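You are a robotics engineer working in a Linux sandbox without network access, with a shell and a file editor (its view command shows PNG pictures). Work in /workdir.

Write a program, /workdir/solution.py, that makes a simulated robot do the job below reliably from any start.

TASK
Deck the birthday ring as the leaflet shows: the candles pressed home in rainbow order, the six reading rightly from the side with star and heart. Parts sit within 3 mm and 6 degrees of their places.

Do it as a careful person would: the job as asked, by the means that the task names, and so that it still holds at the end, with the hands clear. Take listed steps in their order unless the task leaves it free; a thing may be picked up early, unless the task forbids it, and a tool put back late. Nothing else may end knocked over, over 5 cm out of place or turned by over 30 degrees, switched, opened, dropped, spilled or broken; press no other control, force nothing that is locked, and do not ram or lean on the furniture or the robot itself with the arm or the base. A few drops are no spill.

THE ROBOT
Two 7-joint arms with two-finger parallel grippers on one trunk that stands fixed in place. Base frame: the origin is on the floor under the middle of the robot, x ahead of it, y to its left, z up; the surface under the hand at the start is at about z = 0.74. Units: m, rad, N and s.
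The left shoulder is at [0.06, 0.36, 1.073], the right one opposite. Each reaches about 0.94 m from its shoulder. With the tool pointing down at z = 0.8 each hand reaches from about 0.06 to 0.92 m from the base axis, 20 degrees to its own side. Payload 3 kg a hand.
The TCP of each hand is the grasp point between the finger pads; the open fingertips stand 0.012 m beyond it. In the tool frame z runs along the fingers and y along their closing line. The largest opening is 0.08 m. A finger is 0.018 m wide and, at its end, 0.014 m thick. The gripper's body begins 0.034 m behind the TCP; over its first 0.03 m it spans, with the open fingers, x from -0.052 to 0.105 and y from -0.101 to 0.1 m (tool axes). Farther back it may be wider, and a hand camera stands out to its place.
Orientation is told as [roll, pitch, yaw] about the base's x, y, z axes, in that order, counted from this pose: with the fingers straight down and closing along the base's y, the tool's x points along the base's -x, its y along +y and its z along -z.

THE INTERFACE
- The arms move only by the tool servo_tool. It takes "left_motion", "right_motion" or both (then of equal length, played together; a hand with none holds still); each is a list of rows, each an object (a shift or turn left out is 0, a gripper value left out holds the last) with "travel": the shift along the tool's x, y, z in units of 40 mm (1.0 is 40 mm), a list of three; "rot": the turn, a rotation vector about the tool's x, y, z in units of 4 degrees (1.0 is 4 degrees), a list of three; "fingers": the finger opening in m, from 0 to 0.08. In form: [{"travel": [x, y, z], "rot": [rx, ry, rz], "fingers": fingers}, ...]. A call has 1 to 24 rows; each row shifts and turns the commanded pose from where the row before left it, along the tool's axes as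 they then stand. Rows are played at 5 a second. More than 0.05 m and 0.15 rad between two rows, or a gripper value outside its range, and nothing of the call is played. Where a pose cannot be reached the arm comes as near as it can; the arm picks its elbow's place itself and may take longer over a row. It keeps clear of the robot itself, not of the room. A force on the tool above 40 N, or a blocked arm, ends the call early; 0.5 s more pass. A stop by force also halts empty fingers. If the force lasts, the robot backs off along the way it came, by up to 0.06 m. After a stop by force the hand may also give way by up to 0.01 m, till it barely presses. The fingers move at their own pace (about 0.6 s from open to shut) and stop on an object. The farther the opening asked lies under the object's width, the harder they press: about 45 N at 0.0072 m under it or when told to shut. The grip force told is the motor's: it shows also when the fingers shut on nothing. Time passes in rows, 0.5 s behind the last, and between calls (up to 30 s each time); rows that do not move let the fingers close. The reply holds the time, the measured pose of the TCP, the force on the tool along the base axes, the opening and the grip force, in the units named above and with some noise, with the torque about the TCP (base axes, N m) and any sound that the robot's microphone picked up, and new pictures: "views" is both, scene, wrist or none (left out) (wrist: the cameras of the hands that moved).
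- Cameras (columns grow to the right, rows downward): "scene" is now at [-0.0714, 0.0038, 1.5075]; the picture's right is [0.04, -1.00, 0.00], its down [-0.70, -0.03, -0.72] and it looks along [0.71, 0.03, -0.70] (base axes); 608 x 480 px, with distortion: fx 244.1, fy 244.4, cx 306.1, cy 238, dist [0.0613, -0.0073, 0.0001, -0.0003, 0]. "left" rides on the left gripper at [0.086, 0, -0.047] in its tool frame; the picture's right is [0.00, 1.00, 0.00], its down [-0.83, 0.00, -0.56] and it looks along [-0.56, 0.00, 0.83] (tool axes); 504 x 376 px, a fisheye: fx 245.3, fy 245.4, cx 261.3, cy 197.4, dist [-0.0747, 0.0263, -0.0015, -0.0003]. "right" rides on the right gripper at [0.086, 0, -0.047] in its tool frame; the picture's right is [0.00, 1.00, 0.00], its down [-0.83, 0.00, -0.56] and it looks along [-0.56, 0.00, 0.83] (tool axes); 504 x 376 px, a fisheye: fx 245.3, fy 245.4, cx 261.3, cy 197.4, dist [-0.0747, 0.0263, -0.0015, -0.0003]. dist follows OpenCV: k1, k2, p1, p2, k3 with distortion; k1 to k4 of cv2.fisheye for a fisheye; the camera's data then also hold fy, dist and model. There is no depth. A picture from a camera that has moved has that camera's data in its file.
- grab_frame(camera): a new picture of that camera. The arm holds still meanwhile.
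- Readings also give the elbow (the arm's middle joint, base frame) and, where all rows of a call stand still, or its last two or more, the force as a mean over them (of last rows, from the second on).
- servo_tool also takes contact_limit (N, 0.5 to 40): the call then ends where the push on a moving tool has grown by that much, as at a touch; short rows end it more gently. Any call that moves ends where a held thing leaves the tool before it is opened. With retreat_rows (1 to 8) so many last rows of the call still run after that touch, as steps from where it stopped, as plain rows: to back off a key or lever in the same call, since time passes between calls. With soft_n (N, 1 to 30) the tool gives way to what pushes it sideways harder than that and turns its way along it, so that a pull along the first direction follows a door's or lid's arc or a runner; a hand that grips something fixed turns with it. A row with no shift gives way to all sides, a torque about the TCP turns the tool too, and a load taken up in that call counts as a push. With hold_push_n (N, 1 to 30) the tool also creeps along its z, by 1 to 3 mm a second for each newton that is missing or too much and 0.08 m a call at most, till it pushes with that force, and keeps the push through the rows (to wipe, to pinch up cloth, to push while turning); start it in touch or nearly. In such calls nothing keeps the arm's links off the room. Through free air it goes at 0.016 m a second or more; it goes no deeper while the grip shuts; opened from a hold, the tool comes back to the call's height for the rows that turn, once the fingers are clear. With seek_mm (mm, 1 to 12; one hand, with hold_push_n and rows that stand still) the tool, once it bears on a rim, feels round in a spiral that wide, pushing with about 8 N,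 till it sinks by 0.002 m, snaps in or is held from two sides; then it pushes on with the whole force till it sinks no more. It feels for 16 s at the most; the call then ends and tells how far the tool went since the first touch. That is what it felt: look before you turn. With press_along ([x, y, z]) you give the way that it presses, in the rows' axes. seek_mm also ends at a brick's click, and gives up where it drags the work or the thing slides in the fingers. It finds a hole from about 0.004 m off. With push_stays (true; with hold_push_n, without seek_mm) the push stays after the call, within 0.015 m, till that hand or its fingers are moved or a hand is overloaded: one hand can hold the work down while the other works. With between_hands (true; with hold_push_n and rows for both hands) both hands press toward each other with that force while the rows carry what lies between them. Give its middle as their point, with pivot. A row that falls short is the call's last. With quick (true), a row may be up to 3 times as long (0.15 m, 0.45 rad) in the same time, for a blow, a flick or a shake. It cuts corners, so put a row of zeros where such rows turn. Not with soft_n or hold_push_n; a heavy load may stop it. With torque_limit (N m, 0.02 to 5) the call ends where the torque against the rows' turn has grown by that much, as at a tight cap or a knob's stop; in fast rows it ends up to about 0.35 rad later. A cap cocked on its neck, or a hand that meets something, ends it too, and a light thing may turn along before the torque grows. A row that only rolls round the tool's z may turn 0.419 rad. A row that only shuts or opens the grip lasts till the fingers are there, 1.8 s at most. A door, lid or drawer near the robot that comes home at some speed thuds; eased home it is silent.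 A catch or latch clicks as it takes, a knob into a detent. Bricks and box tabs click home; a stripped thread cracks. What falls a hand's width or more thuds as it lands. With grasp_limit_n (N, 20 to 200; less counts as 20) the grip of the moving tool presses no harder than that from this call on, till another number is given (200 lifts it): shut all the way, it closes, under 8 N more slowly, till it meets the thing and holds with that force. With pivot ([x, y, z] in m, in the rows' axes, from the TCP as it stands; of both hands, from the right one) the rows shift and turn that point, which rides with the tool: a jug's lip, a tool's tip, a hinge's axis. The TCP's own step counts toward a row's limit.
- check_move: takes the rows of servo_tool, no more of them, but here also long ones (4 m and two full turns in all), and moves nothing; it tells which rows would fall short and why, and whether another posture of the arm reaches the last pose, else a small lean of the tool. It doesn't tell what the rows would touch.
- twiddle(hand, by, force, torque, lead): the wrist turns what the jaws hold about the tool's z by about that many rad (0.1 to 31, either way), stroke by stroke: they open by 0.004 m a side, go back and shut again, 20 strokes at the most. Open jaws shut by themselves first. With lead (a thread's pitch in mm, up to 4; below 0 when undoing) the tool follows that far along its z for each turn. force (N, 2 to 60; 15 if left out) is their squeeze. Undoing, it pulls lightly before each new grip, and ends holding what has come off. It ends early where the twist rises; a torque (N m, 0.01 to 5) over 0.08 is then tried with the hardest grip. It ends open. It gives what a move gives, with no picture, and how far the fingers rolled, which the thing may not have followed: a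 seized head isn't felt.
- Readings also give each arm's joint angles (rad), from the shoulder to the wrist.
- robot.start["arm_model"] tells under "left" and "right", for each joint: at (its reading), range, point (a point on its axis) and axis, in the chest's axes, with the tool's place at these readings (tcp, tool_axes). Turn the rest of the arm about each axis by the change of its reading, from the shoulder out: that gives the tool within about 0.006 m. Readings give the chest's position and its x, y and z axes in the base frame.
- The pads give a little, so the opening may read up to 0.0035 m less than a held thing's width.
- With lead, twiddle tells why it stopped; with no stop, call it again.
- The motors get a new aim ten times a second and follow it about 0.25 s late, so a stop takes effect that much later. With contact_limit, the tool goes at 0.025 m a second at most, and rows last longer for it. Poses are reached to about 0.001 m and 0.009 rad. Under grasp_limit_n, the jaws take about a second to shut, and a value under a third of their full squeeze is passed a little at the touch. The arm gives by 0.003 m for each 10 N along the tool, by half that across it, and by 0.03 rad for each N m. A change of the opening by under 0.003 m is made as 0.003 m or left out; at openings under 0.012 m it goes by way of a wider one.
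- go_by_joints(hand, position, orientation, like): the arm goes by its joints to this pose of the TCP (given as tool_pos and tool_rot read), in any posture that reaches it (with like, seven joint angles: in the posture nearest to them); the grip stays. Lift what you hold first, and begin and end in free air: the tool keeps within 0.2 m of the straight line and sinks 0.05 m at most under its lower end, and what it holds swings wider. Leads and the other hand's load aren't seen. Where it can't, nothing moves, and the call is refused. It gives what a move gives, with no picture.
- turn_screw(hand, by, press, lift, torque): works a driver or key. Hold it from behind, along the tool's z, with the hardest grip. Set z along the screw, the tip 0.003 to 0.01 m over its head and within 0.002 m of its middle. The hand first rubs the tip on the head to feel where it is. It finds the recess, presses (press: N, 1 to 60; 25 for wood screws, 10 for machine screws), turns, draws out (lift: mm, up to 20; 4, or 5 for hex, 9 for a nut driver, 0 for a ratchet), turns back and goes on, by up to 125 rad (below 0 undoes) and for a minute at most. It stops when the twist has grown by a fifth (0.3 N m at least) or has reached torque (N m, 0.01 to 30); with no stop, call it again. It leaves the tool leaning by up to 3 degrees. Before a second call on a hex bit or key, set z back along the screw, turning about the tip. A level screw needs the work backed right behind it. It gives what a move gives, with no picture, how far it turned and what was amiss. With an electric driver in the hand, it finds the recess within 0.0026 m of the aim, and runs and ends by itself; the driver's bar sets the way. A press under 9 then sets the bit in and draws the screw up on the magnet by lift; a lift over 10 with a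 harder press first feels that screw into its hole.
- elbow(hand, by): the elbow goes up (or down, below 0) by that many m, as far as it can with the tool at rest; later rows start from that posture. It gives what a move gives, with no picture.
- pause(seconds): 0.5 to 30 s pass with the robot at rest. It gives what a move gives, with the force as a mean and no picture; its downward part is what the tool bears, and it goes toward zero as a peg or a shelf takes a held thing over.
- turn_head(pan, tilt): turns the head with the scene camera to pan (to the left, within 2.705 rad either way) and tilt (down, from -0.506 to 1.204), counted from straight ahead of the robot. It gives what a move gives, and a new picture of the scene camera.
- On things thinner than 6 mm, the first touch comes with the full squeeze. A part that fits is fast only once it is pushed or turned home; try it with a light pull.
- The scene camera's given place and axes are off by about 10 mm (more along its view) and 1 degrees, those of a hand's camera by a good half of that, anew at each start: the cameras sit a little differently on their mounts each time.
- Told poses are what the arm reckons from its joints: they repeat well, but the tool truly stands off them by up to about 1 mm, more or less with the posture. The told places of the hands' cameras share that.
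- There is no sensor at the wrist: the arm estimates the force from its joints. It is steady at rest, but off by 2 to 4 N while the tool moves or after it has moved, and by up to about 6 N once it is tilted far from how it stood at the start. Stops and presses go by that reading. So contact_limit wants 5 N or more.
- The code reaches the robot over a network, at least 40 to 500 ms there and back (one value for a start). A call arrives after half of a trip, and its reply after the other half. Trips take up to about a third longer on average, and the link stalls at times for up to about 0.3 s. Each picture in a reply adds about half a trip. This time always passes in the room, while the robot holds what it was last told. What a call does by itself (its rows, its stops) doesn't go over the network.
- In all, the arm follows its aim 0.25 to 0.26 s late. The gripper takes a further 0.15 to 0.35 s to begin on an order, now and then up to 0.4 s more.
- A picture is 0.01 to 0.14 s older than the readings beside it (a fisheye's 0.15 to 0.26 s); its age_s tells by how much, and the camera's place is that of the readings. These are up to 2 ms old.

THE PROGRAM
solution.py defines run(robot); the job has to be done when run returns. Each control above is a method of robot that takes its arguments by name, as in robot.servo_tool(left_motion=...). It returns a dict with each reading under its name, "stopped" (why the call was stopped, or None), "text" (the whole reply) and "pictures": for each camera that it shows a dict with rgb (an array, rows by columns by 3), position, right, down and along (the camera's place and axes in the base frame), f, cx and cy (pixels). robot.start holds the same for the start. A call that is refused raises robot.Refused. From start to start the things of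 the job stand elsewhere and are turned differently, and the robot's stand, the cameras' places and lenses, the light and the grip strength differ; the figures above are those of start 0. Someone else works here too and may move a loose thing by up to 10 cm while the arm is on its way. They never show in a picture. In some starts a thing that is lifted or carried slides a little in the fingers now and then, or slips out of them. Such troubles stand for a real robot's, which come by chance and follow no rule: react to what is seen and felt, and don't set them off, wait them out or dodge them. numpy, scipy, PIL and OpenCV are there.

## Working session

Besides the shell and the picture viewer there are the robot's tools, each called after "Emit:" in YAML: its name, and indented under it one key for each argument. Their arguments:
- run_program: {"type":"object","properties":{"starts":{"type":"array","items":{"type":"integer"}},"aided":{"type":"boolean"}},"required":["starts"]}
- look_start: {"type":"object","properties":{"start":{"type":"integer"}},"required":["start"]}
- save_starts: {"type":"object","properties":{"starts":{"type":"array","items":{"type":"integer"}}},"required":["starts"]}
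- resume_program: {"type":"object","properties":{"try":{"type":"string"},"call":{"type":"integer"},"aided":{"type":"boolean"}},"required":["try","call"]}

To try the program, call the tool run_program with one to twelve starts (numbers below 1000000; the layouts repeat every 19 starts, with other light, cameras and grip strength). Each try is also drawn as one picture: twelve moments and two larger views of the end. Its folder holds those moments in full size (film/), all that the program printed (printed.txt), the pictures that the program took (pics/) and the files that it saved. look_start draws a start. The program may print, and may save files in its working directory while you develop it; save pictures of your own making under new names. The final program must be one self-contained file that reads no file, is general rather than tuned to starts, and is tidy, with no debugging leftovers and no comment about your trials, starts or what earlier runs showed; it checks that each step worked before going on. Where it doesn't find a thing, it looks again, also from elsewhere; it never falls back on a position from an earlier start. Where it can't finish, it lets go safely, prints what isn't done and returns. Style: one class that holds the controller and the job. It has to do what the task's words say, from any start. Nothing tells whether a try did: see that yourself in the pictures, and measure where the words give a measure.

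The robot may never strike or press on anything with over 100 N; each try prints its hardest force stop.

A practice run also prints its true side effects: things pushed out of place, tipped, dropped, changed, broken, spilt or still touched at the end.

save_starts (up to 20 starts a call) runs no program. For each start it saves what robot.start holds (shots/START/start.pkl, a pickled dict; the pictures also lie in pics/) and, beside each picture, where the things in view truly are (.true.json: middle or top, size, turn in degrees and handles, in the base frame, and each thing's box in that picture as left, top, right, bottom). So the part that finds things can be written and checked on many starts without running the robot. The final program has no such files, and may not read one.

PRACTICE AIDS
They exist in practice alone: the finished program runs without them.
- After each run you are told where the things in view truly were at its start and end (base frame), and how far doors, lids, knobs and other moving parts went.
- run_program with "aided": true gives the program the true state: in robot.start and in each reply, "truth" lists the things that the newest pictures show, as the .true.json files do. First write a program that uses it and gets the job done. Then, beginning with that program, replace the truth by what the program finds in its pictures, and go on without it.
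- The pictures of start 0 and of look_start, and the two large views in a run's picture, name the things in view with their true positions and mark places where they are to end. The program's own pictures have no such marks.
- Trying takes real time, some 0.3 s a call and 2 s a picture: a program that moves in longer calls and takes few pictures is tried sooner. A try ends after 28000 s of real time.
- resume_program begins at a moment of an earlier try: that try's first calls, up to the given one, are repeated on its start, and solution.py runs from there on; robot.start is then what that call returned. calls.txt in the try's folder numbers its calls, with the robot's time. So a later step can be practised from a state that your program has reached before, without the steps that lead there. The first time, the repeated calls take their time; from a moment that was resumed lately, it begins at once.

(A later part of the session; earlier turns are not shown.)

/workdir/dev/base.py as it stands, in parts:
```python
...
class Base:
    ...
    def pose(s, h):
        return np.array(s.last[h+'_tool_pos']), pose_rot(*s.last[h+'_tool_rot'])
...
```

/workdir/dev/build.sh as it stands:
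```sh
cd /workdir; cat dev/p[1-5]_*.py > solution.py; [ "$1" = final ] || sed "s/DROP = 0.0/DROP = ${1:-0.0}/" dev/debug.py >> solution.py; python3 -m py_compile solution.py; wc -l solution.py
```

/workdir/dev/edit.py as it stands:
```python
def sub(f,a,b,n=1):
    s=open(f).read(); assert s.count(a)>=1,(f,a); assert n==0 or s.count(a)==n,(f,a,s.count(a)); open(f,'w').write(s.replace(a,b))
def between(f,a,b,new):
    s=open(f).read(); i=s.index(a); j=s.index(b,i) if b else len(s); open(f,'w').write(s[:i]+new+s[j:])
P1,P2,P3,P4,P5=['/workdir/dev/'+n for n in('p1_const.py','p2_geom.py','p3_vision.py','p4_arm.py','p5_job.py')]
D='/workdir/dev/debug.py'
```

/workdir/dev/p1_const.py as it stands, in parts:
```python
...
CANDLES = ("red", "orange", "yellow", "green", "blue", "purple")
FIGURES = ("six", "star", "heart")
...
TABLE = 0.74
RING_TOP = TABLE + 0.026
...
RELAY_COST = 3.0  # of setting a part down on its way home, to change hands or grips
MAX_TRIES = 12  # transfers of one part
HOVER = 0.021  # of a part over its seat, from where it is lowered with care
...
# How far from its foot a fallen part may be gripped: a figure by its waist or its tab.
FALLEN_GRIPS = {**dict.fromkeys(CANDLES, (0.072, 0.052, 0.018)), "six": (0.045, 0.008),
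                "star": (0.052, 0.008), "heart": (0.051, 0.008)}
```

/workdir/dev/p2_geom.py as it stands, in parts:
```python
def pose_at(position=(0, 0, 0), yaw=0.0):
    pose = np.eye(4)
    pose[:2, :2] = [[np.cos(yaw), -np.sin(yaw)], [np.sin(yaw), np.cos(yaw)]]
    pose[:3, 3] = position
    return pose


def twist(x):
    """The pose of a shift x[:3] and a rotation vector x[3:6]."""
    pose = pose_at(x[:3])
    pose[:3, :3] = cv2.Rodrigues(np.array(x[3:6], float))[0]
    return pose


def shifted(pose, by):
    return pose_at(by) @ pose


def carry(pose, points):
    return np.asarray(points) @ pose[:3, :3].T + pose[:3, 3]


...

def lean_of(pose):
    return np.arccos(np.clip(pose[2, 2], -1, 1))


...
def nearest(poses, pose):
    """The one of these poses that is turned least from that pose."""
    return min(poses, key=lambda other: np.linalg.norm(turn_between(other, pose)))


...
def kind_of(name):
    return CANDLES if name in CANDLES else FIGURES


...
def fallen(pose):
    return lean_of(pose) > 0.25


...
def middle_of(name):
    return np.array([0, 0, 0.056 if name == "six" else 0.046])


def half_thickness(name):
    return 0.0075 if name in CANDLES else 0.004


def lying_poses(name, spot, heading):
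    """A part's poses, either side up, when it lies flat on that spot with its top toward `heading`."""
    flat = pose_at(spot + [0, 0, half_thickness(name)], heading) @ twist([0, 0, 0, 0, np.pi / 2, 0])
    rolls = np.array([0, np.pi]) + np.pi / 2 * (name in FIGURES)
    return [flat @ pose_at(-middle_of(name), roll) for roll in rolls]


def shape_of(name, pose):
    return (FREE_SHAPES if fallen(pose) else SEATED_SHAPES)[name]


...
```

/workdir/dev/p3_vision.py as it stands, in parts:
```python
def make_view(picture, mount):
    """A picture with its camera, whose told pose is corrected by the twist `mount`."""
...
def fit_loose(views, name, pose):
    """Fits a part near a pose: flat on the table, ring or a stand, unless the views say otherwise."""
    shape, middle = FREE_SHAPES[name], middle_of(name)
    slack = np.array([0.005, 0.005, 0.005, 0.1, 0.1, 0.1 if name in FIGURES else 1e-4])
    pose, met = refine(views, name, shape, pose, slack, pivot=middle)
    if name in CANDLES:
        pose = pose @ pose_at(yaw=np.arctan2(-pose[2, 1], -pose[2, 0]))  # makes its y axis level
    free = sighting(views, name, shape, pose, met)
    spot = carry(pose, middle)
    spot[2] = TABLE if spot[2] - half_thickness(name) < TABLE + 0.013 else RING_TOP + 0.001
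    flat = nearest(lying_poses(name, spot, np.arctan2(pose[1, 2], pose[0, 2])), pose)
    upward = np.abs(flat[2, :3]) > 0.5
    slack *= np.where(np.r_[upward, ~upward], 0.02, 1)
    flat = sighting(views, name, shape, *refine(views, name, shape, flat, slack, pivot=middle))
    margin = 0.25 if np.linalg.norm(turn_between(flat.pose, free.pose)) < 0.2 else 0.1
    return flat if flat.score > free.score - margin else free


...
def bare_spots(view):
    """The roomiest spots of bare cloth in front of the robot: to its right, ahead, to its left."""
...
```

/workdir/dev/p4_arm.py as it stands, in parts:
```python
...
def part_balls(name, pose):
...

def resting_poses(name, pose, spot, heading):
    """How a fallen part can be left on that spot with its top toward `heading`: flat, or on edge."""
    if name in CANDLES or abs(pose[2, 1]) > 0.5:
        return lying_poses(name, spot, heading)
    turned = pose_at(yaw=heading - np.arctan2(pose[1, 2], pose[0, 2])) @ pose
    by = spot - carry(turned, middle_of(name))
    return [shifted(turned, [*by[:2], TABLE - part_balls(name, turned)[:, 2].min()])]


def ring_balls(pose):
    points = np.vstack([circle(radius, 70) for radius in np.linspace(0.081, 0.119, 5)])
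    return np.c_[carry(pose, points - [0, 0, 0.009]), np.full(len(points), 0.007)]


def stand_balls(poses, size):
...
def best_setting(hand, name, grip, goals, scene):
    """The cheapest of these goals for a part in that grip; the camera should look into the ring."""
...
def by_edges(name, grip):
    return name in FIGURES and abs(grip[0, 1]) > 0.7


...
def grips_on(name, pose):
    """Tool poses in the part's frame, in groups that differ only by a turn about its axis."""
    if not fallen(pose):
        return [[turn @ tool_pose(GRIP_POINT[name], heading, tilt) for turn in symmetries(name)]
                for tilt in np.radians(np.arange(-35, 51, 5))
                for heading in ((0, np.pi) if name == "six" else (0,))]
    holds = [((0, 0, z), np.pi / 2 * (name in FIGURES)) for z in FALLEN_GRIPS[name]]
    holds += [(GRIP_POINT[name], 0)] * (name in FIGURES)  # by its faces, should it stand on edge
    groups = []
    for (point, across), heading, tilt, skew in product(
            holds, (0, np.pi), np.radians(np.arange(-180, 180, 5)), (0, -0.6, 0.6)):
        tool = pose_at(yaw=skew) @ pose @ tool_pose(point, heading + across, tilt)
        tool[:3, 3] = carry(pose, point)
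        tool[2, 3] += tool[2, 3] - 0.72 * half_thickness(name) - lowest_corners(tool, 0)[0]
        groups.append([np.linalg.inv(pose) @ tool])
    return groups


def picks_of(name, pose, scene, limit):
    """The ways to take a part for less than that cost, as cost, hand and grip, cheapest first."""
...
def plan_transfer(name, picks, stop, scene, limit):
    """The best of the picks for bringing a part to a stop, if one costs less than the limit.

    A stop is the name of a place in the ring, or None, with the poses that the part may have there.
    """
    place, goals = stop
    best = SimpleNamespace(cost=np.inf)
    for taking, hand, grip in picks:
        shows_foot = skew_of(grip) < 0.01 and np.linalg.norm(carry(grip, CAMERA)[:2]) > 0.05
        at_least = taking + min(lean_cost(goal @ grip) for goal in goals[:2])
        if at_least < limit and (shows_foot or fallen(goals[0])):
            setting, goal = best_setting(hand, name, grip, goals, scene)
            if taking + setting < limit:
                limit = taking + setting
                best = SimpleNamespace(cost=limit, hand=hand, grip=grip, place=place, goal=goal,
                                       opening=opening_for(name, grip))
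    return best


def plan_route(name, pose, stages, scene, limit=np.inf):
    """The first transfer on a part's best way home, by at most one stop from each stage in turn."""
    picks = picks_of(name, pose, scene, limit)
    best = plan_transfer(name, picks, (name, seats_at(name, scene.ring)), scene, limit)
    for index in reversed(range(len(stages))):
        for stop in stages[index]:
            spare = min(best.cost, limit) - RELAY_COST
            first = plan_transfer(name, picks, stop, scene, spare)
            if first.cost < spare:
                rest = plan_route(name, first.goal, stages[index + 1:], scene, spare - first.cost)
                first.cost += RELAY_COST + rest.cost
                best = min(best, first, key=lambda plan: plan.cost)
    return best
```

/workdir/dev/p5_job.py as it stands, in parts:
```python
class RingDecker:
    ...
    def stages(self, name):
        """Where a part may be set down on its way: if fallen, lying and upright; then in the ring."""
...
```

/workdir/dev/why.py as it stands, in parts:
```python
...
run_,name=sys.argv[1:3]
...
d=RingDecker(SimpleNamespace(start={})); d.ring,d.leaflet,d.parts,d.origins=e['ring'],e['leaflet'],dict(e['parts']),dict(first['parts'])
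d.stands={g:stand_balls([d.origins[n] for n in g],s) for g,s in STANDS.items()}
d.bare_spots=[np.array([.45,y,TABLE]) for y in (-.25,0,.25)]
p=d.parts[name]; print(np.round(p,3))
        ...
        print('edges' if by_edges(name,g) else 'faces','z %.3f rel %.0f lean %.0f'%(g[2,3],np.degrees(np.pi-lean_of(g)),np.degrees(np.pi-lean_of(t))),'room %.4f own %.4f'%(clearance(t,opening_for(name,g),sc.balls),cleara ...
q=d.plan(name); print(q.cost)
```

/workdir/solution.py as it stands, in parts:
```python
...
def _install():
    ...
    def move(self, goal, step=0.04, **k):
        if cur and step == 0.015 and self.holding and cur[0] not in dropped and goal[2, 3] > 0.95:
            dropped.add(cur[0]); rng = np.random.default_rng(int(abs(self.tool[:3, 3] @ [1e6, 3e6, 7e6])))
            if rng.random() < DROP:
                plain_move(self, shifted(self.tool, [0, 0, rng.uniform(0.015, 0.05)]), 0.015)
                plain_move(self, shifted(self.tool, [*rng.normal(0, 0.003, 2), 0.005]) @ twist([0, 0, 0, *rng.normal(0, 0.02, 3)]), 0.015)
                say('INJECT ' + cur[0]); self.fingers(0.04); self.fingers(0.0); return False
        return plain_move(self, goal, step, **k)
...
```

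Emit:
run_program:
  starts: [6,10,12,15]
  aided: true

```text
start 6: the program ran to its end; ended at 1015 s after 382 calls; force stops 0; side effects: none; picture: runs/035_start6/film.png
truly, at the start (base frame, m): birthday ring middle [0.637, -0.118, 0.753], turned 90.0 degrees; number six middle [0.556, 0.172, 0.801], turned 2.0 degrees; wooden star middle [0.558, 0.122, 0.785], turned 2.0 degrees; wooden heart middle [0.555, 0.222, 0.783], turned 2.0 degrees; birthday candle middle [0.577, -0.359, 0.797], turned -62.0 degrees; birthday candle middle [0.547, -0.431, 0.797], turned -62.0 degrees; birthday candle middle [0.501, -0.342, 0.797], turned -62.0 degrees; birthday candle middle [0.6, -0.403, 0.797], turned -62.0 degrees; birthday candle middle [0.524, -0.387, 0.797], turned -62.0 degrees; birthday candle middle [0.554, -0.315, 0.797], turned -62.0 degrees; candle block middle [0.551, -0.373, 0.754], turned -62.0 degrees; figure holder middle [0.556, 0.172, 0.753], turned -88.0 degrees; leaflet middle [0.911, 0.024, 0.873], turned -94.0 degrees
truly, at the end (base frame, m): birthday ring middle [0.637, -0.117, 0.753], turned 90.0 degrees; number six middle [0.537, -0.117, 0.801], turned 90.0 degrees; wooden star middle [0.731, -0.152, 0.785], turned -90.0 degrees; wooden heart middle [0.48, 0.237, 0.744], turned 1.0 degrees; birthday candle middle [0.686, -0.204, 0.798], turned 12.0 degrees; birthday candle middle [0.619, -0.216, 0.798], turned -17.0 degrees; birthday candle middle [0.56, -0.181, 0.798], turned 13.0 degrees; birthday candle middle [0.561, -0.053, 0.798], turned -31.0 degrees; birthday candle middle [0.62, -0.019, 0.798], turned -46.0 degrees; birthday candle middle [0.688, -0.031, 0.798], turned -45.0 degrees; card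 game middle [0.34, 0.8, 0.749], turned 4.0 degrees; candle block middle [0.551, -0.373, 0.754], turned -62.0 degrees; raisin box middle [0.48, 0.82, 0.749], turned -10.0 degrees
! transfer six t101
! transfer heart t435
! transfer star t528
! transfer star t620
! transfer star t714
Not at its place: heart.
cpu 228 s

start 10: the program ran to its end; ended at 1051 s after 395 calls; force stops 0; side effects: none; picture: runs/035_start10/film.png
truly, at the start (base frame, m): birthday ring middle [0.636, -0.024, 0.753], turned -21.0 degrees; number six middle [0.592, 0.248, 0.801], turned 8.0 degrees; wooden star middle [0.6, 0.198, 0.785], turned 8.0 degrees; wooden heart middle [0.585, 0.297, 0.783], turned 8.0 degrees; birthday candle middle [0.725, -0.315, 0.797], turned -109.0 degrees; birthday candle middle [0.652, -0.342, 0.797], turned -109.0 degrees; birthday candle middle [0.685, -0.248, 0.797], turned -109.0 degrees; birthday candle middle [0.708, -0.362, 0.797], turned -109.0 degrees; birthday candle middle [0.668, -0.295, 0.797], turned -109.0 degrees; birthday candle middle [0.741, -0.268, 0.797], turned -109.0 degrees; figure holder middle [0.592, 0.248, 0.753], turned -82.0 degrees; candle block middle [0.697, -0.305, 0.754], turned -109.0 degrees
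truly, at the end (base frame, m): birthday ring middle [0.635, -0.024, 0.753], turned -21.0 degrees; number six middle [0.67, 0.069, 0.801], turned -21.0 degrees; wooden star middle [0.57, -0.099, 0.785], turned 160.0 degrees; wooden heart middle [0.532, 0.283, 0.772], turned -171.0 degrees; birthday candle middle [0.536, -0.04, 0.798], turned -86.0 degrees; birthday candle middle [0.549, 0.027, 0.798], turned -86.0 degrees; birthday candle middle [0.602, 0.07, 0.798], turned -115.0 degrees; birthday candle middle [0.723, 0.025, 0.798], turned -40.0 degrees; birthday candle middle [0.733, -0.043, 0.798], turned 5.0 degrees; birthday candle middle [0.698, -0.102, 0.798], turned -40.0 degrees; card game middle [0.39, 0.85, 0.749], turned 4.0 degrees
! transfer six t88
! transfer six t160
! transfer six t227
! transfer six t320
! transfer heart t589
! transfer star t665
! transfer star t774
Not at its place: heart.
cpu 260 s

start 12: the program ran to its end; ended at 1794 s after 968 calls; force stops 0; side effects: none; picture: runs/035_start12/film.png
truly, at the start (base frame, m): birthday ring middle [0.579, -0.106, 0.753], turned 169.0 degrees; number six middle [0.624, 0.153, 0.801], turned -36.0 degrees; wooden star middle [0.595, 0.113, 0.785], turned -36.0 degrees; wooden heart middle [0.654, 0.194, 0.783], turned -36.0 degrees; birthday candle middle [0.736, -0.358, 0.797], turned -97.0 degrees; birthday candle middle [0.67, -0.4, 0.797], turned -97.0 degrees; birthday candle middle [0.683, -0.3, 0.797], turned -97.0 degrees; birthday candle middle [0.73, -0.407, 0.797], turned -97.0 degrees; birthday candle middle [0.677, -0.35, 0.797], turned -97.0 degrees; birthday candle middle [0.742, -0.308, 0.797], turned -97.0 degrees; figure holder middle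 [0.624, 0.153, 0.753], turned -126.0 degrees; candle block middle [0.706, -0.354, 0.754], turned -97.0 degrees
truly, at the end (base frame, m): birthday ring middle [0.579, -0.107, 0.753], turned 169.0 degrees; number six middle [0.56, -0.204, 0.801], turned 169.0 degrees; wooden star middle [0.63, -0.021, 0.785], turned 169.0 degrees; wooden heart middle [0.563, -0.008, 0.783], turned -12.0 degrees; birthday candle middle [0.673, -0.074, 0.798], turned 41.0 degrees; birthday candle middle [0.672, -0.142, 0.798], turned 11.0 degrees; birthday candle middle [0.627, -0.194, 0.798], turned -64.0 degrees; birthday candle middle [0.501, -0.17, 0.798], turned -124.0 degrees; birthday candle middle [0.479, -0.105, 0.798], turned -109.0 degrees; birthday candle middle [0.503, -0.041, 0.798], turned -124.0 degrees; raisin box middle [0.53, 0.82, 0.749], turned -10.0 degrees
! transfer six t97
! transfer six t171
! lower  t334
! transfer six t420
! transfer six t507
! lower  t661
! lower  t759
! transfer six t779
! lower  t939
! lower  t1030
! transfer six t1039
! transfer heart t1397
! transfer heart t1460
! transfer star t1558
! transfer star t1633
! transfer star t1705
The ring is decked.
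cpu 175 s

start 15: the program ran to its end; ended at 868 s after 386 calls; force stops 0; side effects: none; picture: runs/035_start15/film.png
truly, at the start (base frame, m): birthday ring middle [0.643, 0.002, 0.753], turned -162.0 degrees; number six middle [0.726, 0.337, 0.801], turned -12.0 degrees; wooden star middle [0.715, 0.288, 0.785], turned -12.0 degrees; wooden heart middle [0.737, 0.386, 0.783], turned -12.0 degrees; birthday candle middle [0.773, -0.256, 0.797], turned -68.0 degrees; birthday candle middle [0.736, -0.325, 0.797], turned -68.0 degrees; birthday candle middle [0.698, -0.233, 0.797], turned -68.0 degrees; birthday candle middle [0.792, -0.302, 0.797], turned -68.0 degrees; birthday candle middle [0.717, -0.279, 0.797], turned -68.0 degrees; birthday candle middle [0.754, -0.21, 0.797], turned -68.0 degrees; figure holder middle [0.726, 0.337, 0.753], turned -102.0 degrees; candle block middle [0.745, -0.268, 0.754], turned -68.0 degrees; leaflet middle [0.946, 0.079, 0.873], turned -96.0 degrees
truly, at the end (base frame, m): birthday ring middle [0.643, 0.002, 0.753], turned -162.0 degrees; number six middle [0.674, -0.093, 0.801], turned -162.0 degrees; wooden star middle [0.647, 0.102, 0.785], turned 18.0 degrees; wooden heart middle [0.582, 0.081, 0.783], turned 18.0 degrees; birthday candle middle [0.71, 0.077, 0.798], turned -63.0 degrees; birthday candle middle [0.742, 0.016, 0.798], turned -33.0 degrees; birthday candle middle [0.728, -0.051, 0.798], turned 41.0 degrees; birthday candle middle [0.606, -0.09, 0.798], turned -20.0 degrees; birthday candle middle [0.555, -0.044, 0.798], turned -35.0 degrees; birthday candle middle [0.545, 0.023, 0.798], turned -19.0 degrees
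! transfer six t92
! transfer heart t426
! transfer star t507
! transfer star t579
! transfer star t635
! transfer star t712
! transfer star t780
The ring is decked.
cpu 76 s
```

```bash
cd /workdir && python3 dev/summ.py '035*' | sed 's/NOPLAN:/NP:/g' | cut -c1-420; for s in 6 10 12 15; do echo $s; grep -E "^ ?(SET_DOWN|TRANSFER|note) (six|star|heart)" runs/035_start$s/trace.txt | grep -A1 "SET_DOWN.* l0.0>" | cut -c1-100; done
```

```text
035_start6 six:r0INJB! six:r1 gre:r1* yel:r1* blu:r1* ora:r1* pur:r1* red:r1* hea:r0INJB! NP:heart sta:r0INJB! NP:heart sta:l1>NoneB! NP:heart sta:r1>NoneB! NP:heart sta:r1 NP:heart
035_start10 six:l0INJB! six:r0>None! six:l0>None! ?six six:l1! gre:r1* yel:r1* blu:r1* ora:r1* pur:r1* red:r1* hea:l0INJB! NP:heart sta:l0INJB! NP:heart sta:l1>NoneB! NP:heart sta:l1 NP:heart
035_start12 six:r0INJB! six:l1>NoneB! ?six six:l25DROP! six:l1>NoneB! six:l29B! six:l27THUDB! six:r1 gre:r1* yel:r1* blu:r1* ora:r1* pur:r1* red:r1* hea:l0INJB! hea:l1>NoneB! hea:l1 sta:l0INJB! sta:l1>NoneB! sta:l1>NoneB! sta:l2
035_start15 six:l0INJB! six:l1 gre:r1* yel:r1* blu:r1* ora:r1* pur:r1* red:r1* hea:l0INJB! hea:l2 sta:l0INJB! sta:l1>NoneB! sta:l0>None! sta:l1>NoneB! sta:l1>NoneB! sta:r1
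6
 SET_DOWN star <400.0 20.0 740.0 y-15.0 l0.0>
 note star  1.23 <399.3 21.6 741.0 y-13.9 l0.1> axis 
10
 SET_DOWN star <420.0 220.0 740.0 y165.0 l0.0>
 note star  1.00 <419.3 219.4 740.7 y165.0 l0.1> axis 
12
 SET_DOWN heart <460.0 280.0 740.0 y-90.0 l0.0>
 note heart  1.71 <459.8 277.5 740.8 y89.7 l0.2> axis 
--
 SET_DOWN star <460.0 280.0 740.0 y0.0 l0.0>
 note star  1.04 <459.6 277.1 740.8 y-0.2 l0.0> axis 
15
 SET_DOWN star <500.0 250.0 740.0 y15.0 l0.0>
 note star  1.14 <499.9 249.8 740.7 y14.6 l0.1> axis 
```

```bash
cd /workdir && sh dev/build.sh; grep -E "^ ?(SET_DOWN|TRANSFER|note) six" runs/035_start12/trace.txt | cut -c1-110 | head -24; python3 dev/why.py 035_start6 heart | cut -c1-150 | sed 's/np\.//g' | head -24;  python3 dev/why.py 035_start10 heart | cut -c1-150 | sed 's/np\.//g' | head -14
```

```text
1631 solution.py
 note six  1.26 <623.2 154.4 750.4 y-36.5 l0.1> axis 
TRANSFER six plan(right six 0.4 <-7.0 0.0 78.0 y-0.0 l5.0>)
 note six loose 1.47 <666.9 143.0 773.4 y-117.6 l107.4> axis [0.827, -0.475, -0.3]
TRANSFER six plan(left None 9.0 <1.6 -12.1 41.2 y90.0 l85.0>)
 SET_DOWN six <350.4 139.6 744.0 y-135.0 l90.0>
 note six loose 1.48 <349.6 138.3 744.0 y-134.2 l90.0> axis [0.717, -0.698, 0.0]
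TRANSFER six plan(left six 5.7 <-0.0 -12.7 45.0 y-90.0 l45.0>)
 note six loose 1.60 <557.1 -248.7 744.1 y103.3 l90.0> axis [-0.973, -0.23, 0.0]
TRANSFER six plan(left None 10.2 <0.0 -9.9 45.0 y8.8 l85.9>)
 SET_DOWN six <350.4 139.6 744.0 y-135.0 l90.0>
 note six loose 1.50 <350.3 139.0 744.1 y-135.2 l90.0> axis [0.705, -0.709, 0.0]
TRANSFER six plan(left six 5.7 <-0.0 -12.7 45.0 y-90.0 l45.0>)
 SET_DOWN six <350.4 138.0 745.7 y-134.2 l89.8>
 note six loose 1.53 <352.7 127.6 744.0 y-128.1 l90.0> axis [0.787, -0.617, 0.0]
TRANSFER six plan(left six 6.7 <-0.0 -12.7 45.0 y-90.0 l45.0>)
 SET_DOWN six <353.8 128.3 744.8 y-128.1 l89.9>
 note six loose 1.60 <545.1 -368.4 744.1 y-140.1 l90.0> axis [-0.641, 0.767, 0.0]
TRANSFER six plan(right six 5.7 <-0.0 12.7 45.0 y90.0 l45.0>)
[[-1.   -0.    0.02  0.48]
 [-0.02  0.   -1.    0.27]
 [ 0.   -1.   -0.    0.74]
 [ 0.    0.    0.    1.  ]]
7 picks
2.2 left edges skew 0.6 z 0.008 rel tilt 78 lean 15
2.2 left edges skew 0.6 z 0.008 rel tilt 82 lean 10
2.2 left edges skew 0.6 z 0.008 rel tilt 74 lean 20
2.2 right edges skew 0.6 z 0.008 rel tilt 82 lean 10
2.3 left edges skew 0.6 z 0.008 rel tilt 86 lean 5
2.3 right edges skew 0.6 z 0.008 rel tilt 86 lean 5
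2.4 left edges skew 0.6 z 0.008 rel tilt 70 lean 25
edges z 0.051 rel 30 lean 60 room -0.0126 own -0.0100 [(True_, True_, [0.49, -0.09]), (True_, False_, [0.56, 2.38])] foot 0.11
edges z 0.051 rel 45 lean 45 room -0.0126 own 0.0082 [(True_, True_, [0.45, -0.12]), (False_, False_, [0.57, 2.76])] foot 0.107
edges z 0.051 rel 60 lean 30 room -0.0124 own 0.0090 [(True_, True_, [0.42, -0.18]), (False_, False_, [0.58, 3.02])] foot 0.096
edges z 0.051 rel 60 lean 30 room -0.0124 own -0.0029 [(False_, False_, [0.42, 2.96]), (True_, True_, [0.58, -0.12])] foot 0.01
edges z 0.051 rel 45 lean 45 room -0.0314 own -0.0314 [(False_, False_, [0.45, 3.02]), (True_, True_, [0.57, -0.39])] foot 0.015
edges z 0.051 rel 30 lean 60 room -0.0578 own -0.0578 [(False_, False_, [0.49, 3.05]), (True_, True_, [0.56, -0.76])] foot 0.039
edges z 0.008 rel 30 lean 60 room -0.0117 own -0.0100 [(True_, True_, [0.46, -0.12]), (True_, False_, [0.59, 2.43])] foot 0.11
edges z 0.008 rel 45 lean 45 room -0.0074 own 0.0078 [(True_, True_, [0.43, -0.17]), (False_, False_, [0.6, 2.81])] foot 0.107
edges z 0.008 rel 60 lean 30 room -0.0048 own 0.0110 [(True_, True_, [0.4, -0.25]), (False_, False_, [0.61, 3.07])] foot 0.096
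edges z 0.008 rel 60 lean 30 room -0.0048 own -0.0029 [(False_, False_, [0.4, 2.89]), (True_, True_, [0.61, -0.07])] foot 0.01
edges z 0.008 rel 45 lean 45 room -0.0314 own -0.0314 [(False_, False_, [0.43, 2.98]), (True_, True_, [0.6, -0.33])] foot 0.015
edges z 0.008 rel 30 lean 60 room -0.0578 own -0.0578 [(False_, False_, [0.46, 3.02]), (True_, True_, [0.59, -0.71])] foot 0.039
[[ 0.36  0.16 -0.92  0.56]
 [ 0.06 -0.99 -0.15  0.29]
 [-0.93  0.   -0.36  0.79]
 [ 0.    0.    0.    1.  ]]
60 picks
0.0 left faces skew 0.0 z 0.052 rel tilt 110 lean 1
0.0 left faces skew 0.0 z 0.051 rel tilt 115 lean 4
0.1 left faces skew 0.0 z 0.051 rel tilt 105 lean 6
0.1 left faces skew 0.0 z 0.051 rel tilt 120 lean 9
0.2 left faces skew 0.0 z 0.051 rel tilt 100 lean 11
0.3 left faces skew 0.0 z 0.051 rel tilt 125 lean 14
0.4 left faces skew 0.0 z 0.051 rel tilt 95 lean 16
0.4 left faces skew 0.0 z 0.052 rel tilt 110 lean 1
0.4 right faces skew 0.0 z 0.051 rel tilt 105 lean 6
```

```bash
cd /workdir && python3 - <<'E'
exec(open('/workdir/dev/edit.py').read())
sub(P1,'"six": (0.045, 0.008)','"six": (0.052, 0.008)')
sub(P4,'''            setting, goal = best_setting(hand, name, grip, goals, scene)
            if taking''','''            setting, goal = best_setting(hand, name, grip, goals, scene)
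            setting += EDGE_COST * (place is not None and by_edges(name, grip))
            if taking''')
sub(P1,'MAX_TRIES =','EDGE_COST = 6.0  # of bringing a figure into a slot by its edges, which hold it less surely\nMAX_TRIES =')
sub('dev/why.py',"d.bare_spots=[np.array([.45,y,TABLE]) for y in (-.25,0,.25)]","d.bare_spots=bare_spots(make_view(pickle.load(open('shots/%d/start.pkl'%(int(run_.split('start')[1])%19),'rb'))['pictures']['scene'],np.zeros(6))); print(d.bare_spots)")
sub('dev/why.py',"print(q.cost)","print(q.cost,getattr(q,'place',0),getattr(q,'goal',np.eye(4))[:3,2:].T.ravel(),d.bare_spots)")
E
sh dev/build.sh; for a in "035_start6 heart" "035_start10 heart"; do python3 dev/why.py $a | tail -1; done; python3 - <<'E'
exec(open('/workdir/dev/lib.py').read())
for i in range(19):
    print(i,[s[:2].round(2).tolist() for s in bare_spots(make_view(pickle.load(open('shots/%d/start.pkl'%i,'rb'))['pictures']['scene'],np.zeros(6)))],end='; ')
E
```

```text
1633 solution.py
inf 0 [0. 0. 1. 0. 0. 0.] [array([ 0.39, -0.2 ,  0.74]), array([0.41, 0.02, 0.74]), array([0.38, 0.25, 0.74])]
inf 0 [0. 0. 1. 0. 0. 0.] [array([ 0.5 , -0.25,  0.74]), array([0.41, 0.11, 0.74]), array([0.42, 0.24, 0.74])]
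0 [[0.5, -0.25], [0.5, 0.0], [0.49, 0.25]]; 1 [[0.48, -0.27], [0.47, -0.01], [0.47, 0.26]]; 2 [[0.42, -0.25], [0.4, -0.09], [0.43, 0.33]]; 3 [[0.42, -0.25], [0.35, 0.17], [0.37, 0.3]]; 4 [[0.5, -0.25], [0.49, 0.0], [0.5, 0.25]]; 5 [[0.41, -0.28], [0.43, -0.04], [0.48, 0.27]]; 6 [[0.39, -0.2], [0.41, 0.02], [0.38, 0.25]]; 7 [[0.5, -0.25], [0.47, 0.03], [0.5, 0.25]]; 8 [[0.5, -0.25], [0.44, -0.07], [0.44, 0.31]]; 9 [[0.41, -0.39], [0.36, -0.06], [0.35, 0.16]]; 10 [[0.5, -0.25], [0.41, 0.11], [0.42, 0.24]]; 11 [[0.4, -0.29], [0.39, -0.06], [0.44, 0.25]]; 12 [[0.45, -0.35], [0.38, 0.11], [0.45, 0.28]]; 13 [[0.44, -0.27], [0.38, -0.07], [0.49, 0.24]]; 14 [[0.48, -0.25], [0.43, -0.17], [0.5, 0.25]]; 15 [[0.5, -0.26], [0.38, 0.1], [0.5, 0.25]]; 16 [[0.5, -0.25], [0.42, -0.04], [0.42, 0.21]]; 17 [[0.42, -0.27], [0.33, 0.05], [0.45, 0.26]]; 18 [[0.5, -0.25], [0.39, -0.07], [0.46, 0.29]]; 
```

```bash
cd /workdir && python3 - <<'E'
exec(open('/workdir/dev/edit.py').read())
sub(P2,'def shape_of(','''def flattened(name, pose, height=TABLE):
    """The pose of a part that lies flat at that height, as near as can be to a fallen pose."""
    spot = np.r_[carry(pose, middle_of(name))[:2], height]
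    return nearest(lying_poses(name, spot, heading_of(pose)), pose)


def shape_of(''')
sub(P2,'def lean_of(','''def heading_of(pose):
    """Which way the top of a fallen part points."""
    return np.arctan2(pose[1, 2], pose[0, 2])


def lean_of(''')
between(P3,'    spot = carry(pose, middle)\n','    upward =','''    low = carry(pose, middle)[2] - half_thickness(name) < TABLE + 0.013
    flat = flattened(name, pose, TABLE if low else RING_TOP + 0.001)
''')
between(P4,'def resting_poses(','def ring_balls(','''def resting_poses(name, pose, spot, heading):
    """How a fallen part can be left on that spot with its top toward `heading`.

    A figure that stands on edge is left leaning, so that it lies down.
    """
    if name in CANDLES or abs(pose[2, 1]) > 0.5:
        return lying_poses(name, spot, heading)
    poses = [pose_at(yaw=heading) @ twist([0, 0, 0, lean, 0, 0]) @ pose_at(yaw=-heading_of(pose)) @ pose
             for lean in (-0.35, 0.35)]
    return [shifted(p, spot - [*carry(p, middle_of(name))[:2], part_balls(name, p)[:, 2].min()])
            for p in poses]


''')
sub(P4,'''                rest = plan_route(name, first.goal, stages[index + 1:], scene, spare - first.cost)
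''','''                left = flattened(name, first.goal) if fallen(first.goal) else first.goal
                rest = plan_route(name, left, stages[index + 1:], scene, spare - first.cost)
''')
E
sh dev/build.sh; for a in "035_start10 heart" "033_start12 star" "033_start3 star" "033_start0 six"; do python3 dev/why.py $a | tail -1 | cut -c1-80; done
cat dev/why.py | sed '/^for c,h,g in picks/,$d' > /tmp/w2.py; cat >> /tmp/w2.py <<'E'
st=d.stages(name)
for stop in st[0]:
    f=plan_transfer(name,picks,stop,sc,np.inf)
    if f.cost<np.inf:
        r=plan_route(name,flattened(name,f.goal),st[1:],sc); print(f.goal[:2,3].round(2),round(np.degrees(heading_of(f.goal))),f.hand,round(f.cost,1),r.cost,len(picks_of(name,f.goal,sc,np.inf)))
print([(round(plan_route(name,pose_at(s),[],sc).cost,1)) for s in d.bare_spots])
print({n:(d.parts[n][:3,3]).round(3).tolist() for n in d.parts})
E
python3 /tmp/w2.py 035_start6 heart | tail -28
```

```text
1648 solution.py
inf 0 [0. 0. 1. 0. 0. 0.] [array([ 0.5 , -0.25,  0.74]), array([0.41, 0.11, 0.74
12.800103360549011 None [ 0.96  0.1   0.27  0.41 -0.35  0.75] [array([ 0.45, -0.
14.342327278813682 None [ 0.95 -0.1   0.28  0.38 -0.25  0.75] [array([ 0.42, -0.
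16.133625620125013 None [ 0.63 -0.74 -0.22  0.46  0.04  0.78] [array([ 0.5 , -0.
[array([ 0.39, -0.2 ,  0.74]), array([0.41, 0.02, 0.74]), array([0.38, 0.25, 0.74])]
[[-1.   -0.    0.02  0.48]
 [-0.02  0.   -1.    0.27]
 [ 0.   -1.   -0.    0.74]
 [ 0.    0.    0.    1.  ]]
7 picks
[ 0.44 -0.2 ] 180 right 2.2 inf 74
[ 0.42 -0.17] -135 right 2.4 inf 60
[ 0.39 -0.15] -90 right 2.6 inf 67
[ 0.36 -0.17] -45 right 2.8 inf 68
[0.36 0.02] 0 left 2.5 inf 255
[ 0.41 -0.03] 90 right 3.4 inf 184
[ 0.44 -0.01] 135 right 2.4 inf 195
[0.46 0.02] 180 right 2.3 inf 253
[0.44 0.05] -135 left 2.3 inf 234
[0.41 0.07] -90 left 2.2 inf 185
[0.38 0.05] -45 left 2.2 inf 207
[0.38 0.3 ] -90 left 2.6 inf 30
[0.35 0.28] -45 left 2.6 inf 52
[np.float64(0.3), np.float64(0.3), np.float64(1.6)]
{'red': [0.686, -0.204, 0.75], 'orange': [0.618, -0.216, 0.75], 'yellow': [0.559, -0.181, 0.75], 'green': [0.56, -0.053, 0.75], 'blue': [0.62, -0.019, 0.75], 'purple': [0.687, -0.031, 0.75], 'six': [0.536, -0.117, 0.75], 'star': [0.73, -0.152, 0.75], 'heart': [0.479, 0.27, 0.744]}
```

```bash
cd /workdir && python3 - <<'E'
exec(open('/workdir/dev/edit.py').read())
between(P1,'FALLEN_GRIPS =',None,'''FALLEN_GRIPS = {CANDLES: (0.072, 0.052, 0.018), FIGURES: (0.053, 0.008)}


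''')
sub(P4,'FALLEN_GRIPS[name]','FALLEN_GRIPS[kind_of(name)]')
E
sh dev/build.sh; for a in "035_start6 heart" "035_start10 heart" "033_start12 star" "033_start3 star" "033_start0 six"; do python3 dev/why.py $a | tail -1 | cut -c1-80; done; sed -i 's/d.bare_spots=\[np.array(\[min.*/d.bare_spots=bare_spots(make_view(pickle.load(open("shots\/%d\/start.pkl"%i,"rb"))["pictures"]["scene"],np.zeros(6)))/' dev/falltest.py; (timeout 570 python3 dev/falltest.py 19 1 -v > /tmp/f1.txt & timeout 570 python3 dev/falltest.py 19 2 -v > /tmp/f2.txt; wait); cat /tmp/f1.txt /tmp/f2.txt | cut -c1-130; nproc
```

```text
1647 solution.py
14.851779889990809 None [ 0.71 -0.71  0.    0.35  0.28  0.74] [array([ 0.39, -0.
12.839915959685845 None [ 0.93 -0.12 -0.34  0.46 -0.24  0.78] [array([ 0.5 , -0.
12.589373060065398 None [ 0.96  0.1   0.27  0.41 -0.35  0.75] [array([ 0.45, -0.
14.13145834532079 None [ 0.95 -0.1   0.28  0.38 -0.25  0.75] [array([ 0.42, -0.2
15.922777685992209 None [ 0.63 -0.74 -0.22  0.46  0.04  0.78] [array([ 0.5 , -0.
0 red [ 0.85 -0.02] r0.19 NONE 1s
1 yellow [ 0.59 -0.02] r0.13 >l:yellow(6.3) 7s
2 heart [0.58 0.58] r0.17 >l:hole(9.1) >r:heart(0.0) 5s
3 star [0.46 0.25] r0.08 NONE 1s
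4 six [0.6  0.24] r0.20 >l:hole(9.4) >r:six(0.5) 6s
5 six [0.53 0.21] r0.19 >r:rest(12.2) >r:hole(9.3) >r:six(0.3) 15s
6 heart [0.69 0.28] r0.15 >l:hole(9.6) >r:heart(0.3) 6s
7 heart [0.96 0.31] r0.15 NONE 0s
8 heart [0.87 0.59] r0.15 >l:rest(20.2)s >l:hole(9.0) >l:heart(-0.0) 9s
9 star [0.32 0.3 ] r0.18 >l:rest(14.1) >l:hole(9.4) >r:star(0.2) 8s
10 purple [ 0.65 -0.43] r0.19 >r:purple(5.3) 5s
11 heart [0.6  0.59] r0.17 >l:hole(9.4) >l:heart(0.3) 5s
12 heart [0.74 0.2 ] r0.09 >l:rest(12.2) >r:hole(8.9) >l:heart(0.0) 9s
13 six [0.6  0.44] r0.16 >l:hole(9.6) >l:six(0.6) 6s
14 star [0.89 0.47] r0.20 >l:rest(16.9)s >l:hole(9.2) >l:star(0.1) 9s
15 yellow [ 0.77 -0.16] r0.11 >r:rest(12.0)s >l:yellow(5.4) 12s
16 purple [ 0.66 -0.25] r0.18 >r:purple(5.5) 5s
17 blue [ 0.56 -0.32] r0.07 >r:rest(10.5)s >r:blue(5.1) 7s
18 yellow [ 0.79 -0.32] r0.16 >r:rest(9.3) >r:yellow(5.4) 12s
Counter({('fig', True): 10, ('can', True): 6, ('fig', False): 2, ('can', False): 1}) 128.43870854377747
0 six [0.65 0.47] r0.15 >l:rest(12.6) >r:hole(9.6) >l:six(0.6) 16s
1 star [0.54 0.33] r0.18 >l:hole(9.0) >r:star(0.1) 6s
2 star [0.47 0.37] r0.15 >l:hole(9.0) >r:star(0.1) 5s
3 star [0.4  0.09] r0.17 >l:rest(13.1) >r:hole(9.1) >r:star(0.1) 7s
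4 red [ 0.74 -0.47] r0.12 >r:rest(8.4) >r:red(5.3) 14s
5 star [0.82 0.26] r0.14 >l:rest(14.2)s >l:hole(9.4) >l:star(0.6) 13s
6 blue [ 0.41 -0.35] r0.12 >r:rest(9.4) >l:blue(6.1) 13s
7 orange [ 0.8  -0.53] r0.14 >r:rest(8.4) >l:orange(5.2) 13s
8 orange [ 0.74 -0.03] r0.15 NONE 2s
9 heart [0.68 0.3 ] r0.17 >l:rest(12.1) >l:hole(9.1) >r:heart(0.1) 9s
10 orange [ 0.57 -0.27] r0.10 >r:orange(5.7) 6s
11 heart [0.63 0.54] r0.12 >l:hole(9.5) >l:heart(0.3) 5s
12 six [0.77 0.05] r0.18 >l:rest(13.1) >l:hole(9.5) >l:six(0.5) 9s
13 six [0.63 0.41] r0.12 >l:rest(12.6) >l:hole(9.5) >l:six(0.6) 13s
14 heart [0.61 0.24] r0.20 >l:hole(9.0) >l:heart(0.0) 6s
15 heart [0.82 0.36] r0.09 >l:rest(12.9) >l:hole(9.0) >r:heart(-0.0) 13s
16 star [0.51 0.15] r0.18 >l:rest(13.5)s >r:hole(9.1) >l:star(0.1) 13s
17 star [0.48 0.1 ] r0.19 >l:rest(12.0) >l:hole(9.0) >l:star(0.1) 10s
18 star [0.56 0.3 ] r0.15 >l:rest(12.3) >r:hole(9.2) >l:star(0.2) 13s
Counter({('fig', True): 14, ('can', True): 4, ('can', False): 1}) 187.5039656162262
2
```

```bash
cd /workdir && python3 - <<'E'
exec(open('/workdir/dev/edit.py').read())
between(D,'    UPRIGHT = False','    MOVED = False','')
E
sh dev/build.sh 0.5 && sed -i "s/if rng.random() < DROP:/if rng.random() < (0.9 if cur[0] in FIGURES else 0.15):/" solution.py
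```

```text
1636 solution.py
```

Emit:
run_program:
  starts: [6,10,12,3,14]
  aided: true

```text
start 6: the program ran to its end; ended at 1565 s after 639 calls; force stops 0; side effects: none; picture: runs/036_start6/film.png
truly, at the start (base frame, m): birthday ring middle [0.637, -0.118, 0.753], turned 90.0 degrees; number six middle [0.556, 0.172, 0.801], turned 2.0 degrees; wooden star middle [0.558, 0.122, 0.785], turned 2.0 degrees; wooden heart middle [0.555, 0.222, 0.783], turned 2.0 degrees; birthday candle middle [0.577, -0.359, 0.797], turned -62.0 degrees; birthday candle middle [0.547, -0.431, 0.797], turned -62.0 degrees; birthday candle middle [0.501, -0.342, 0.797], turned -62.0 degrees; birthday candle middle [0.6, -0.403, 0.797], turned -62.0 degrees; birthday candle middle [0.524, -0.387, 0.797], turned -62.0 degrees; birthday candle middle [0.554, -0.315, 0.797], turned -62.0 degrees; candle block middle [0.551, -0.373, 0.754], turned -62.0 degrees; figure holder middle [0.556, 0.172, 0.753], turned -88.0 degrees; leaflet middle [0.911, 0.024, 0.873], turned -94.0 degrees
truly, at the end (base frame, m): birthday ring middle [0.637, -0.118, 0.753], turned 90.0 degrees; number six middle [0.399, 0.078, 0.744], turned 9.0 degrees; wooden star middle [0.731, -0.153, 0.785], turned 90.0 degrees; wooden heart middle [0.731, -0.084, 0.783], turned -90.0 degrees; birthday candle middle [0.686, -0.205, 0.798], turned 4.0 degrees; birthday candle middle [0.619, -0.217, 0.798], turned -16.0 degrees; birthday candle middle [0.56, -0.182, 0.798], turned 2.0 degrees; birthday candle middle [0.56, -0.053, 0.798], turned -32.0 degrees; birthday candle middle [0.62, -0.02, 0.798], turned -46.0 degrees; birthday candle middle [0.687, -0.032,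 0.798], turned -45.0 degrees; card game middle [0.34, 0.8, 0.749], turned 4.0 degrees; candle block middle [0.551, -0.373, 0.754], turned -63.0 degrees; raisin box middle [0.48, 0.82, 0.749], turned -10.0 degrees
! transfer six t100
! transfer six t165
! transfer six t214
! transfer six t284
! transfer six t345
! transfer six t401
! transfer six t459
! transfer six t519
! transfer six t582
! transfer six t658
! transfer six t714
! transfer six t772
! transfer yellow t876
! transfer red t1091
! transfer heart t1162
! transfer heart t1236
! transfer heart t1310
Not at its place: six.
cpu 208 s

start 10: the program ran to its end; ended at 1286 s after 561 calls; force stops 0; side effects: none; picture: runs/036_start10/film.png
truly, at the start (base frame, m): birthday ring middle [0.636, -0.024, 0.753], turned -21.0 degrees; number six middle [0.592, 0.248, 0.801], turned 8.0 degrees; wooden star middle [0.6, 0.198, 0.785], turned 8.0 degrees; wooden heart middle [0.585, 0.297, 0.783], turned 8.0 degrees; birthday candle middle [0.725, -0.315, 0.797], turned -109.0 degrees; birthday candle middle [0.652, -0.342, 0.797], turned -109.0 degrees; birthday candle middle [0.685, -0.248, 0.797], turned -109.0 degrees; birthday candle middle [0.708, -0.362, 0.797], turned -109.0 degrees; birthday candle middle [0.668, -0.295, 0.797], turned -109.0 degrees; birthday candle middle [0.741, -0.268, 0.797], turned -109.0 degrees; figure holder middle [0.592, 0.248, 0.753], turned -82.0 degrees; candle block middle [0.697, -0.305, 0.754], turned -109.0 degrees
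truly, at the end (base frame, m): birthday ring middle [0.636, -0.024, 0.753], turned -21.0 degrees; number six middle [0.672, 0.069, 0.801], turned -21.0 degrees; wooden star middle [0.57, -0.1, 0.785], turned 159.0 degrees; wooden heart middle [0.634, -0.124, 0.783], turned 159.0 degrees; birthday candle middle [0.537, -0.04, 0.798], turned -85.0 degrees; birthday candle middle [0.55, 0.027, 0.798], turned -27.0 degrees; birthday candle middle [0.603, 0.07, 0.798], turned -115.0 degrees; birthday candle middle [0.723, 0.024, 0.798], turned 50.0 degrees; birthday candle middle [0.734, -0.043, 0.798], turned 5.0 degrees; birthday candle middle [0.699, -0.102, 0.798], turned -41.0 degrees; card game middle [0.39, 0.85, 0.749], turned 4.0 degrees
! transfer six t86
! transfer six t144
! transfer six t209
! transfer six t270
! transfer six t336
! transfer six t430
! transfer six t503
! transfer six t590
! transfer orange t811
! transfer orange t873
! transfer heart t1067
! transfer star t1170
The ring is decked.
cpu 155 s

start 12: the program ran to its end; ended at 1782 s after 758 calls; force stops 0; side effects: none; picture: runs/036_start12/film.png
truly, at the start (base frame, m): birthday ring middle [0.579, -0.106, 0.753], turned 169.0 degrees; number six middle [0.624, 0.153, 0.801], turned -36.0 degrees; wooden star middle [0.595, 0.113, 0.785], turned -36.0 degrees; wooden heart middle [0.654, 0.194, 0.783], turned -36.0 degrees; birthday candle middle [0.736, -0.358, 0.797], turned -97.0 degrees; birthday candle middle [0.67, -0.4, 0.797], turned -97.0 degrees; birthday candle middle [0.683, -0.3, 0.797], turned -97.0 degrees; birthday candle middle [0.73, -0.407, 0.797], turned -97.0 degrees; birthday candle middle [0.677, -0.35, 0.797], turned -97.0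 degrees; birthday candle middle [0.742, -0.308, 0.797], turned -97.0 degrees; figure holder middle [0.624, 0.153, 0.753], turned -126.0 degrees; candle block middle [0.706, -0.354, 0.754], turned -97.0 degrees
truly, at the end (base frame, m): birthday ring middle [0.579, -0.106, 0.753], turned 169.0 degrees; number six middle [0.433, -0.374, 0.744], turned -53.0 degrees; wooden star middle [0.63, -0.021, 0.785], turned -12.0 degrees; wooden heart middle [0.678, 0.241, 0.744], turned 64.0 degrees; birthday candle middle [0.673, -0.074, 0.798], turned 40.0 degrees; birthday candle middle [0.672, -0.142, 0.798], turned 10.0 degrees; birthday candle middle [0.627, -0.194, 0.798], turned -49.0 degrees; birthday candle middle [0.501, -0.169, 0.798], turned -109.0 degrees; birthday candle middle [0.479, -0.104, 0.798], turned -109.0 degrees; birthday candle middle [0.503, -0.04, 0.798], turned 170.0 degrees; card game middle [0.39, 0.8, 0.749], turned 4.0 degrees; raisin box middle [0.53, 0.82, 0.749], turned -10.0 degrees
! transfer six t93
! transfer six t160
! transfer six t224
! transfer six t287
! transfer six t348
! transfer six t403
! transfer six t459
! transfer six t516
! transfer six t586
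! transfer six t648
! transfer six t725
! transfer six t784
! transfer purple t982
! transfer heart t1116
! transfer heart t1152
! transfer heart t1187
! transfer heart t1222
! transfer heart t1269
! transfer star t1322
! transfer star t1409
Not at its place: six, heart.
cpu 250 s

start 3: the program ran to its end; ended at 2043 s after 953 calls; force stops 0; side effects: none; picture: runs/036_start3/film.png
truly, at the start (base frame, m): birthday ring middle [0.551, -0.005, 0.753], turned 92.0 degrees; number six middle [0.547, 0.25, 0.801], turned -24.0 degrees; wooden star middle [0.527, 0.204, 0.785], turned -24.0 degrees; wooden heart middle [0.566, 0.296, 0.783], turned -24.0 degrees; birthday candle middle [0.636, -0.327, 0.797], turned -111.0 degrees; birthday candle middle [0.561, -0.351, 0.797], turned -111.0 degrees; birthday candle middle [0.598, -0.258, 0.797], turned -111.0 degrees; birthday candle middle [0.617, -0.373, 0.797], turned -111.0 degrees; birthday candle middle [0.58, -0.305, 0.797], turned -111.0 degrees; birthday candle middle [0.654, -0.28, 0.797], turned -111.0 degrees; figure holder middle [0.547, 0.25, 0.753], turned -114.0 degrees; candle block middle [0.608, -0.316, 0.754], turned -111.0 degrees; leaflet middle [0.859, -0.056, 0.873], turned -87.0 degrees
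truly, at the end (base frame, m): birthday ring middle [0.551, -0.006, 0.753], turned 92.0 degrees; number six middle [0.367, 0.321, 0.744], turned -95.0 degrees; wooden star middle [0.646, -0.037, 0.785], turned -88.0 degrees; wooden heart middle [0.644, 0.031, 0.783], turned -88.0 degrees; birthday candle middle [0.604, -0.091, 0.798], turned -35.0 degrees; birthday candle middle [0.537, -0.105, 0.798], turned -81.0 degrees; birthday candle middle [0.476, -0.073, 0.798], turned -95.0 degrees; birthday candle middle [0.472, 0.056, 0.798], turned -71.0 degrees; birthday candle middle [0.531, 0.092, 0.798], turned 21.0 degrees; birthday candle middle [0.598, 0.082, 0.798], turned -108.0 degrees; card game middle [0.34, 0.85, 0.749], turned 4.0 degrees
! transfer six t93
! transfer green t161
! transfer blue t262
! transfer blue t347
! transfer blue t413
! transfer green t579
! transfer purple t680
! transfer heart t813
! transfer six t923
! transfer six t973
! transfer six t1043
! transfer six t1111
! transfer six t1164
! transfer six t1232
! transfer six t1289
! transfer six t1345
! transfer six t1403
! transfer six t1458
! transfer six t1520
! transfer star t1578
! lower  t1628
! transfer star t1637
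! transfer star t1684
! transfer star t1750
! transfer star t1823
Not at its place: six.
cpu 370 s

start 14: the program ran to its end; ended at 1644 s after 646 calls; force stops 0; side effects: none; picture: runs/036_start14/film.png
truly, at the start (base frame, m): birthday ring middle [0.648, 0.018, 0.753], turned 159.0 degrees; number six middle [0.797, 0.318, 0.801], turned 35.0 degrees; wooden star middle [0.826, 0.277, 0.785], turned 35.0 degrees; wooden heart middle [0.769, 0.359, 0.783], turned 35.0 degrees; birthday candle middle [0.733, -0.266, 0.797], turned -96.0 degrees; birthday candle middle [0.668, -0.31, 0.797], turned -96.0 degrees; birthday candle middle [0.678, -0.21, 0.797], turned -96.0 degrees; birthday candle middle [0.728, -0.316, 0.797], turned -96.0 degrees; birthday candle middle [0.673, -0.26, 0.797], turned -96.0 degrees; birthday candle middle [0.738, -0.216, 0.797], turned -96.0 degrees; candle block middle [0.703, -0.263, 0.754], turned -96.0 degrees; card game middle [0.44, 0.9, 0.749], turned 4.0 degrees; raisin box middle [0.58, 0.92, 0.749], turned -10.0 degrees
truly, at the end (base frame, m): birthday ring middle [0.648, 0.018, 0.753], turned 159.0 degrees; number six middle [0.47, 0.195, 0.744], turned -17.0 degrees; wooden star middle [0.714, 0.093, 0.785], turned -21.0 degrees; wooden heart middle [0.651, 0.117, 0.783], turned 159.0 degrees; birthday candle middle [0.747, 0.033, 0.798], turned -72.0 degrees; birthday candle middle [0.733, -0.034, 0.798], turned 1.0 degrees; birthday candle middle [0.68, -0.077, 0.798], turned -57.0 degrees; birthday candle middle [0.56, -0.03, 0.798], turned -87.0 degrees; birthday candle middle [0.55, 0.038, 0.798], turned -87.0 degrees; birthday candle middle [0.586, 0.096, 0.798],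 turned -117.0 degrees
! transfer six t95
! transfer six t168
! transfer six t228
! transfer six t295
! transfer six t358
! transfer six t418
! transfer six t481
! transfer six t560
! transfer six t619
! transfer six t699
! transfer six t766
! transfer six t832
! transfer star t1164
! transfer heart t1278
! transfer heart t1355
! transfer heart t1439
Not at its place: six.
cpu 218 s
```

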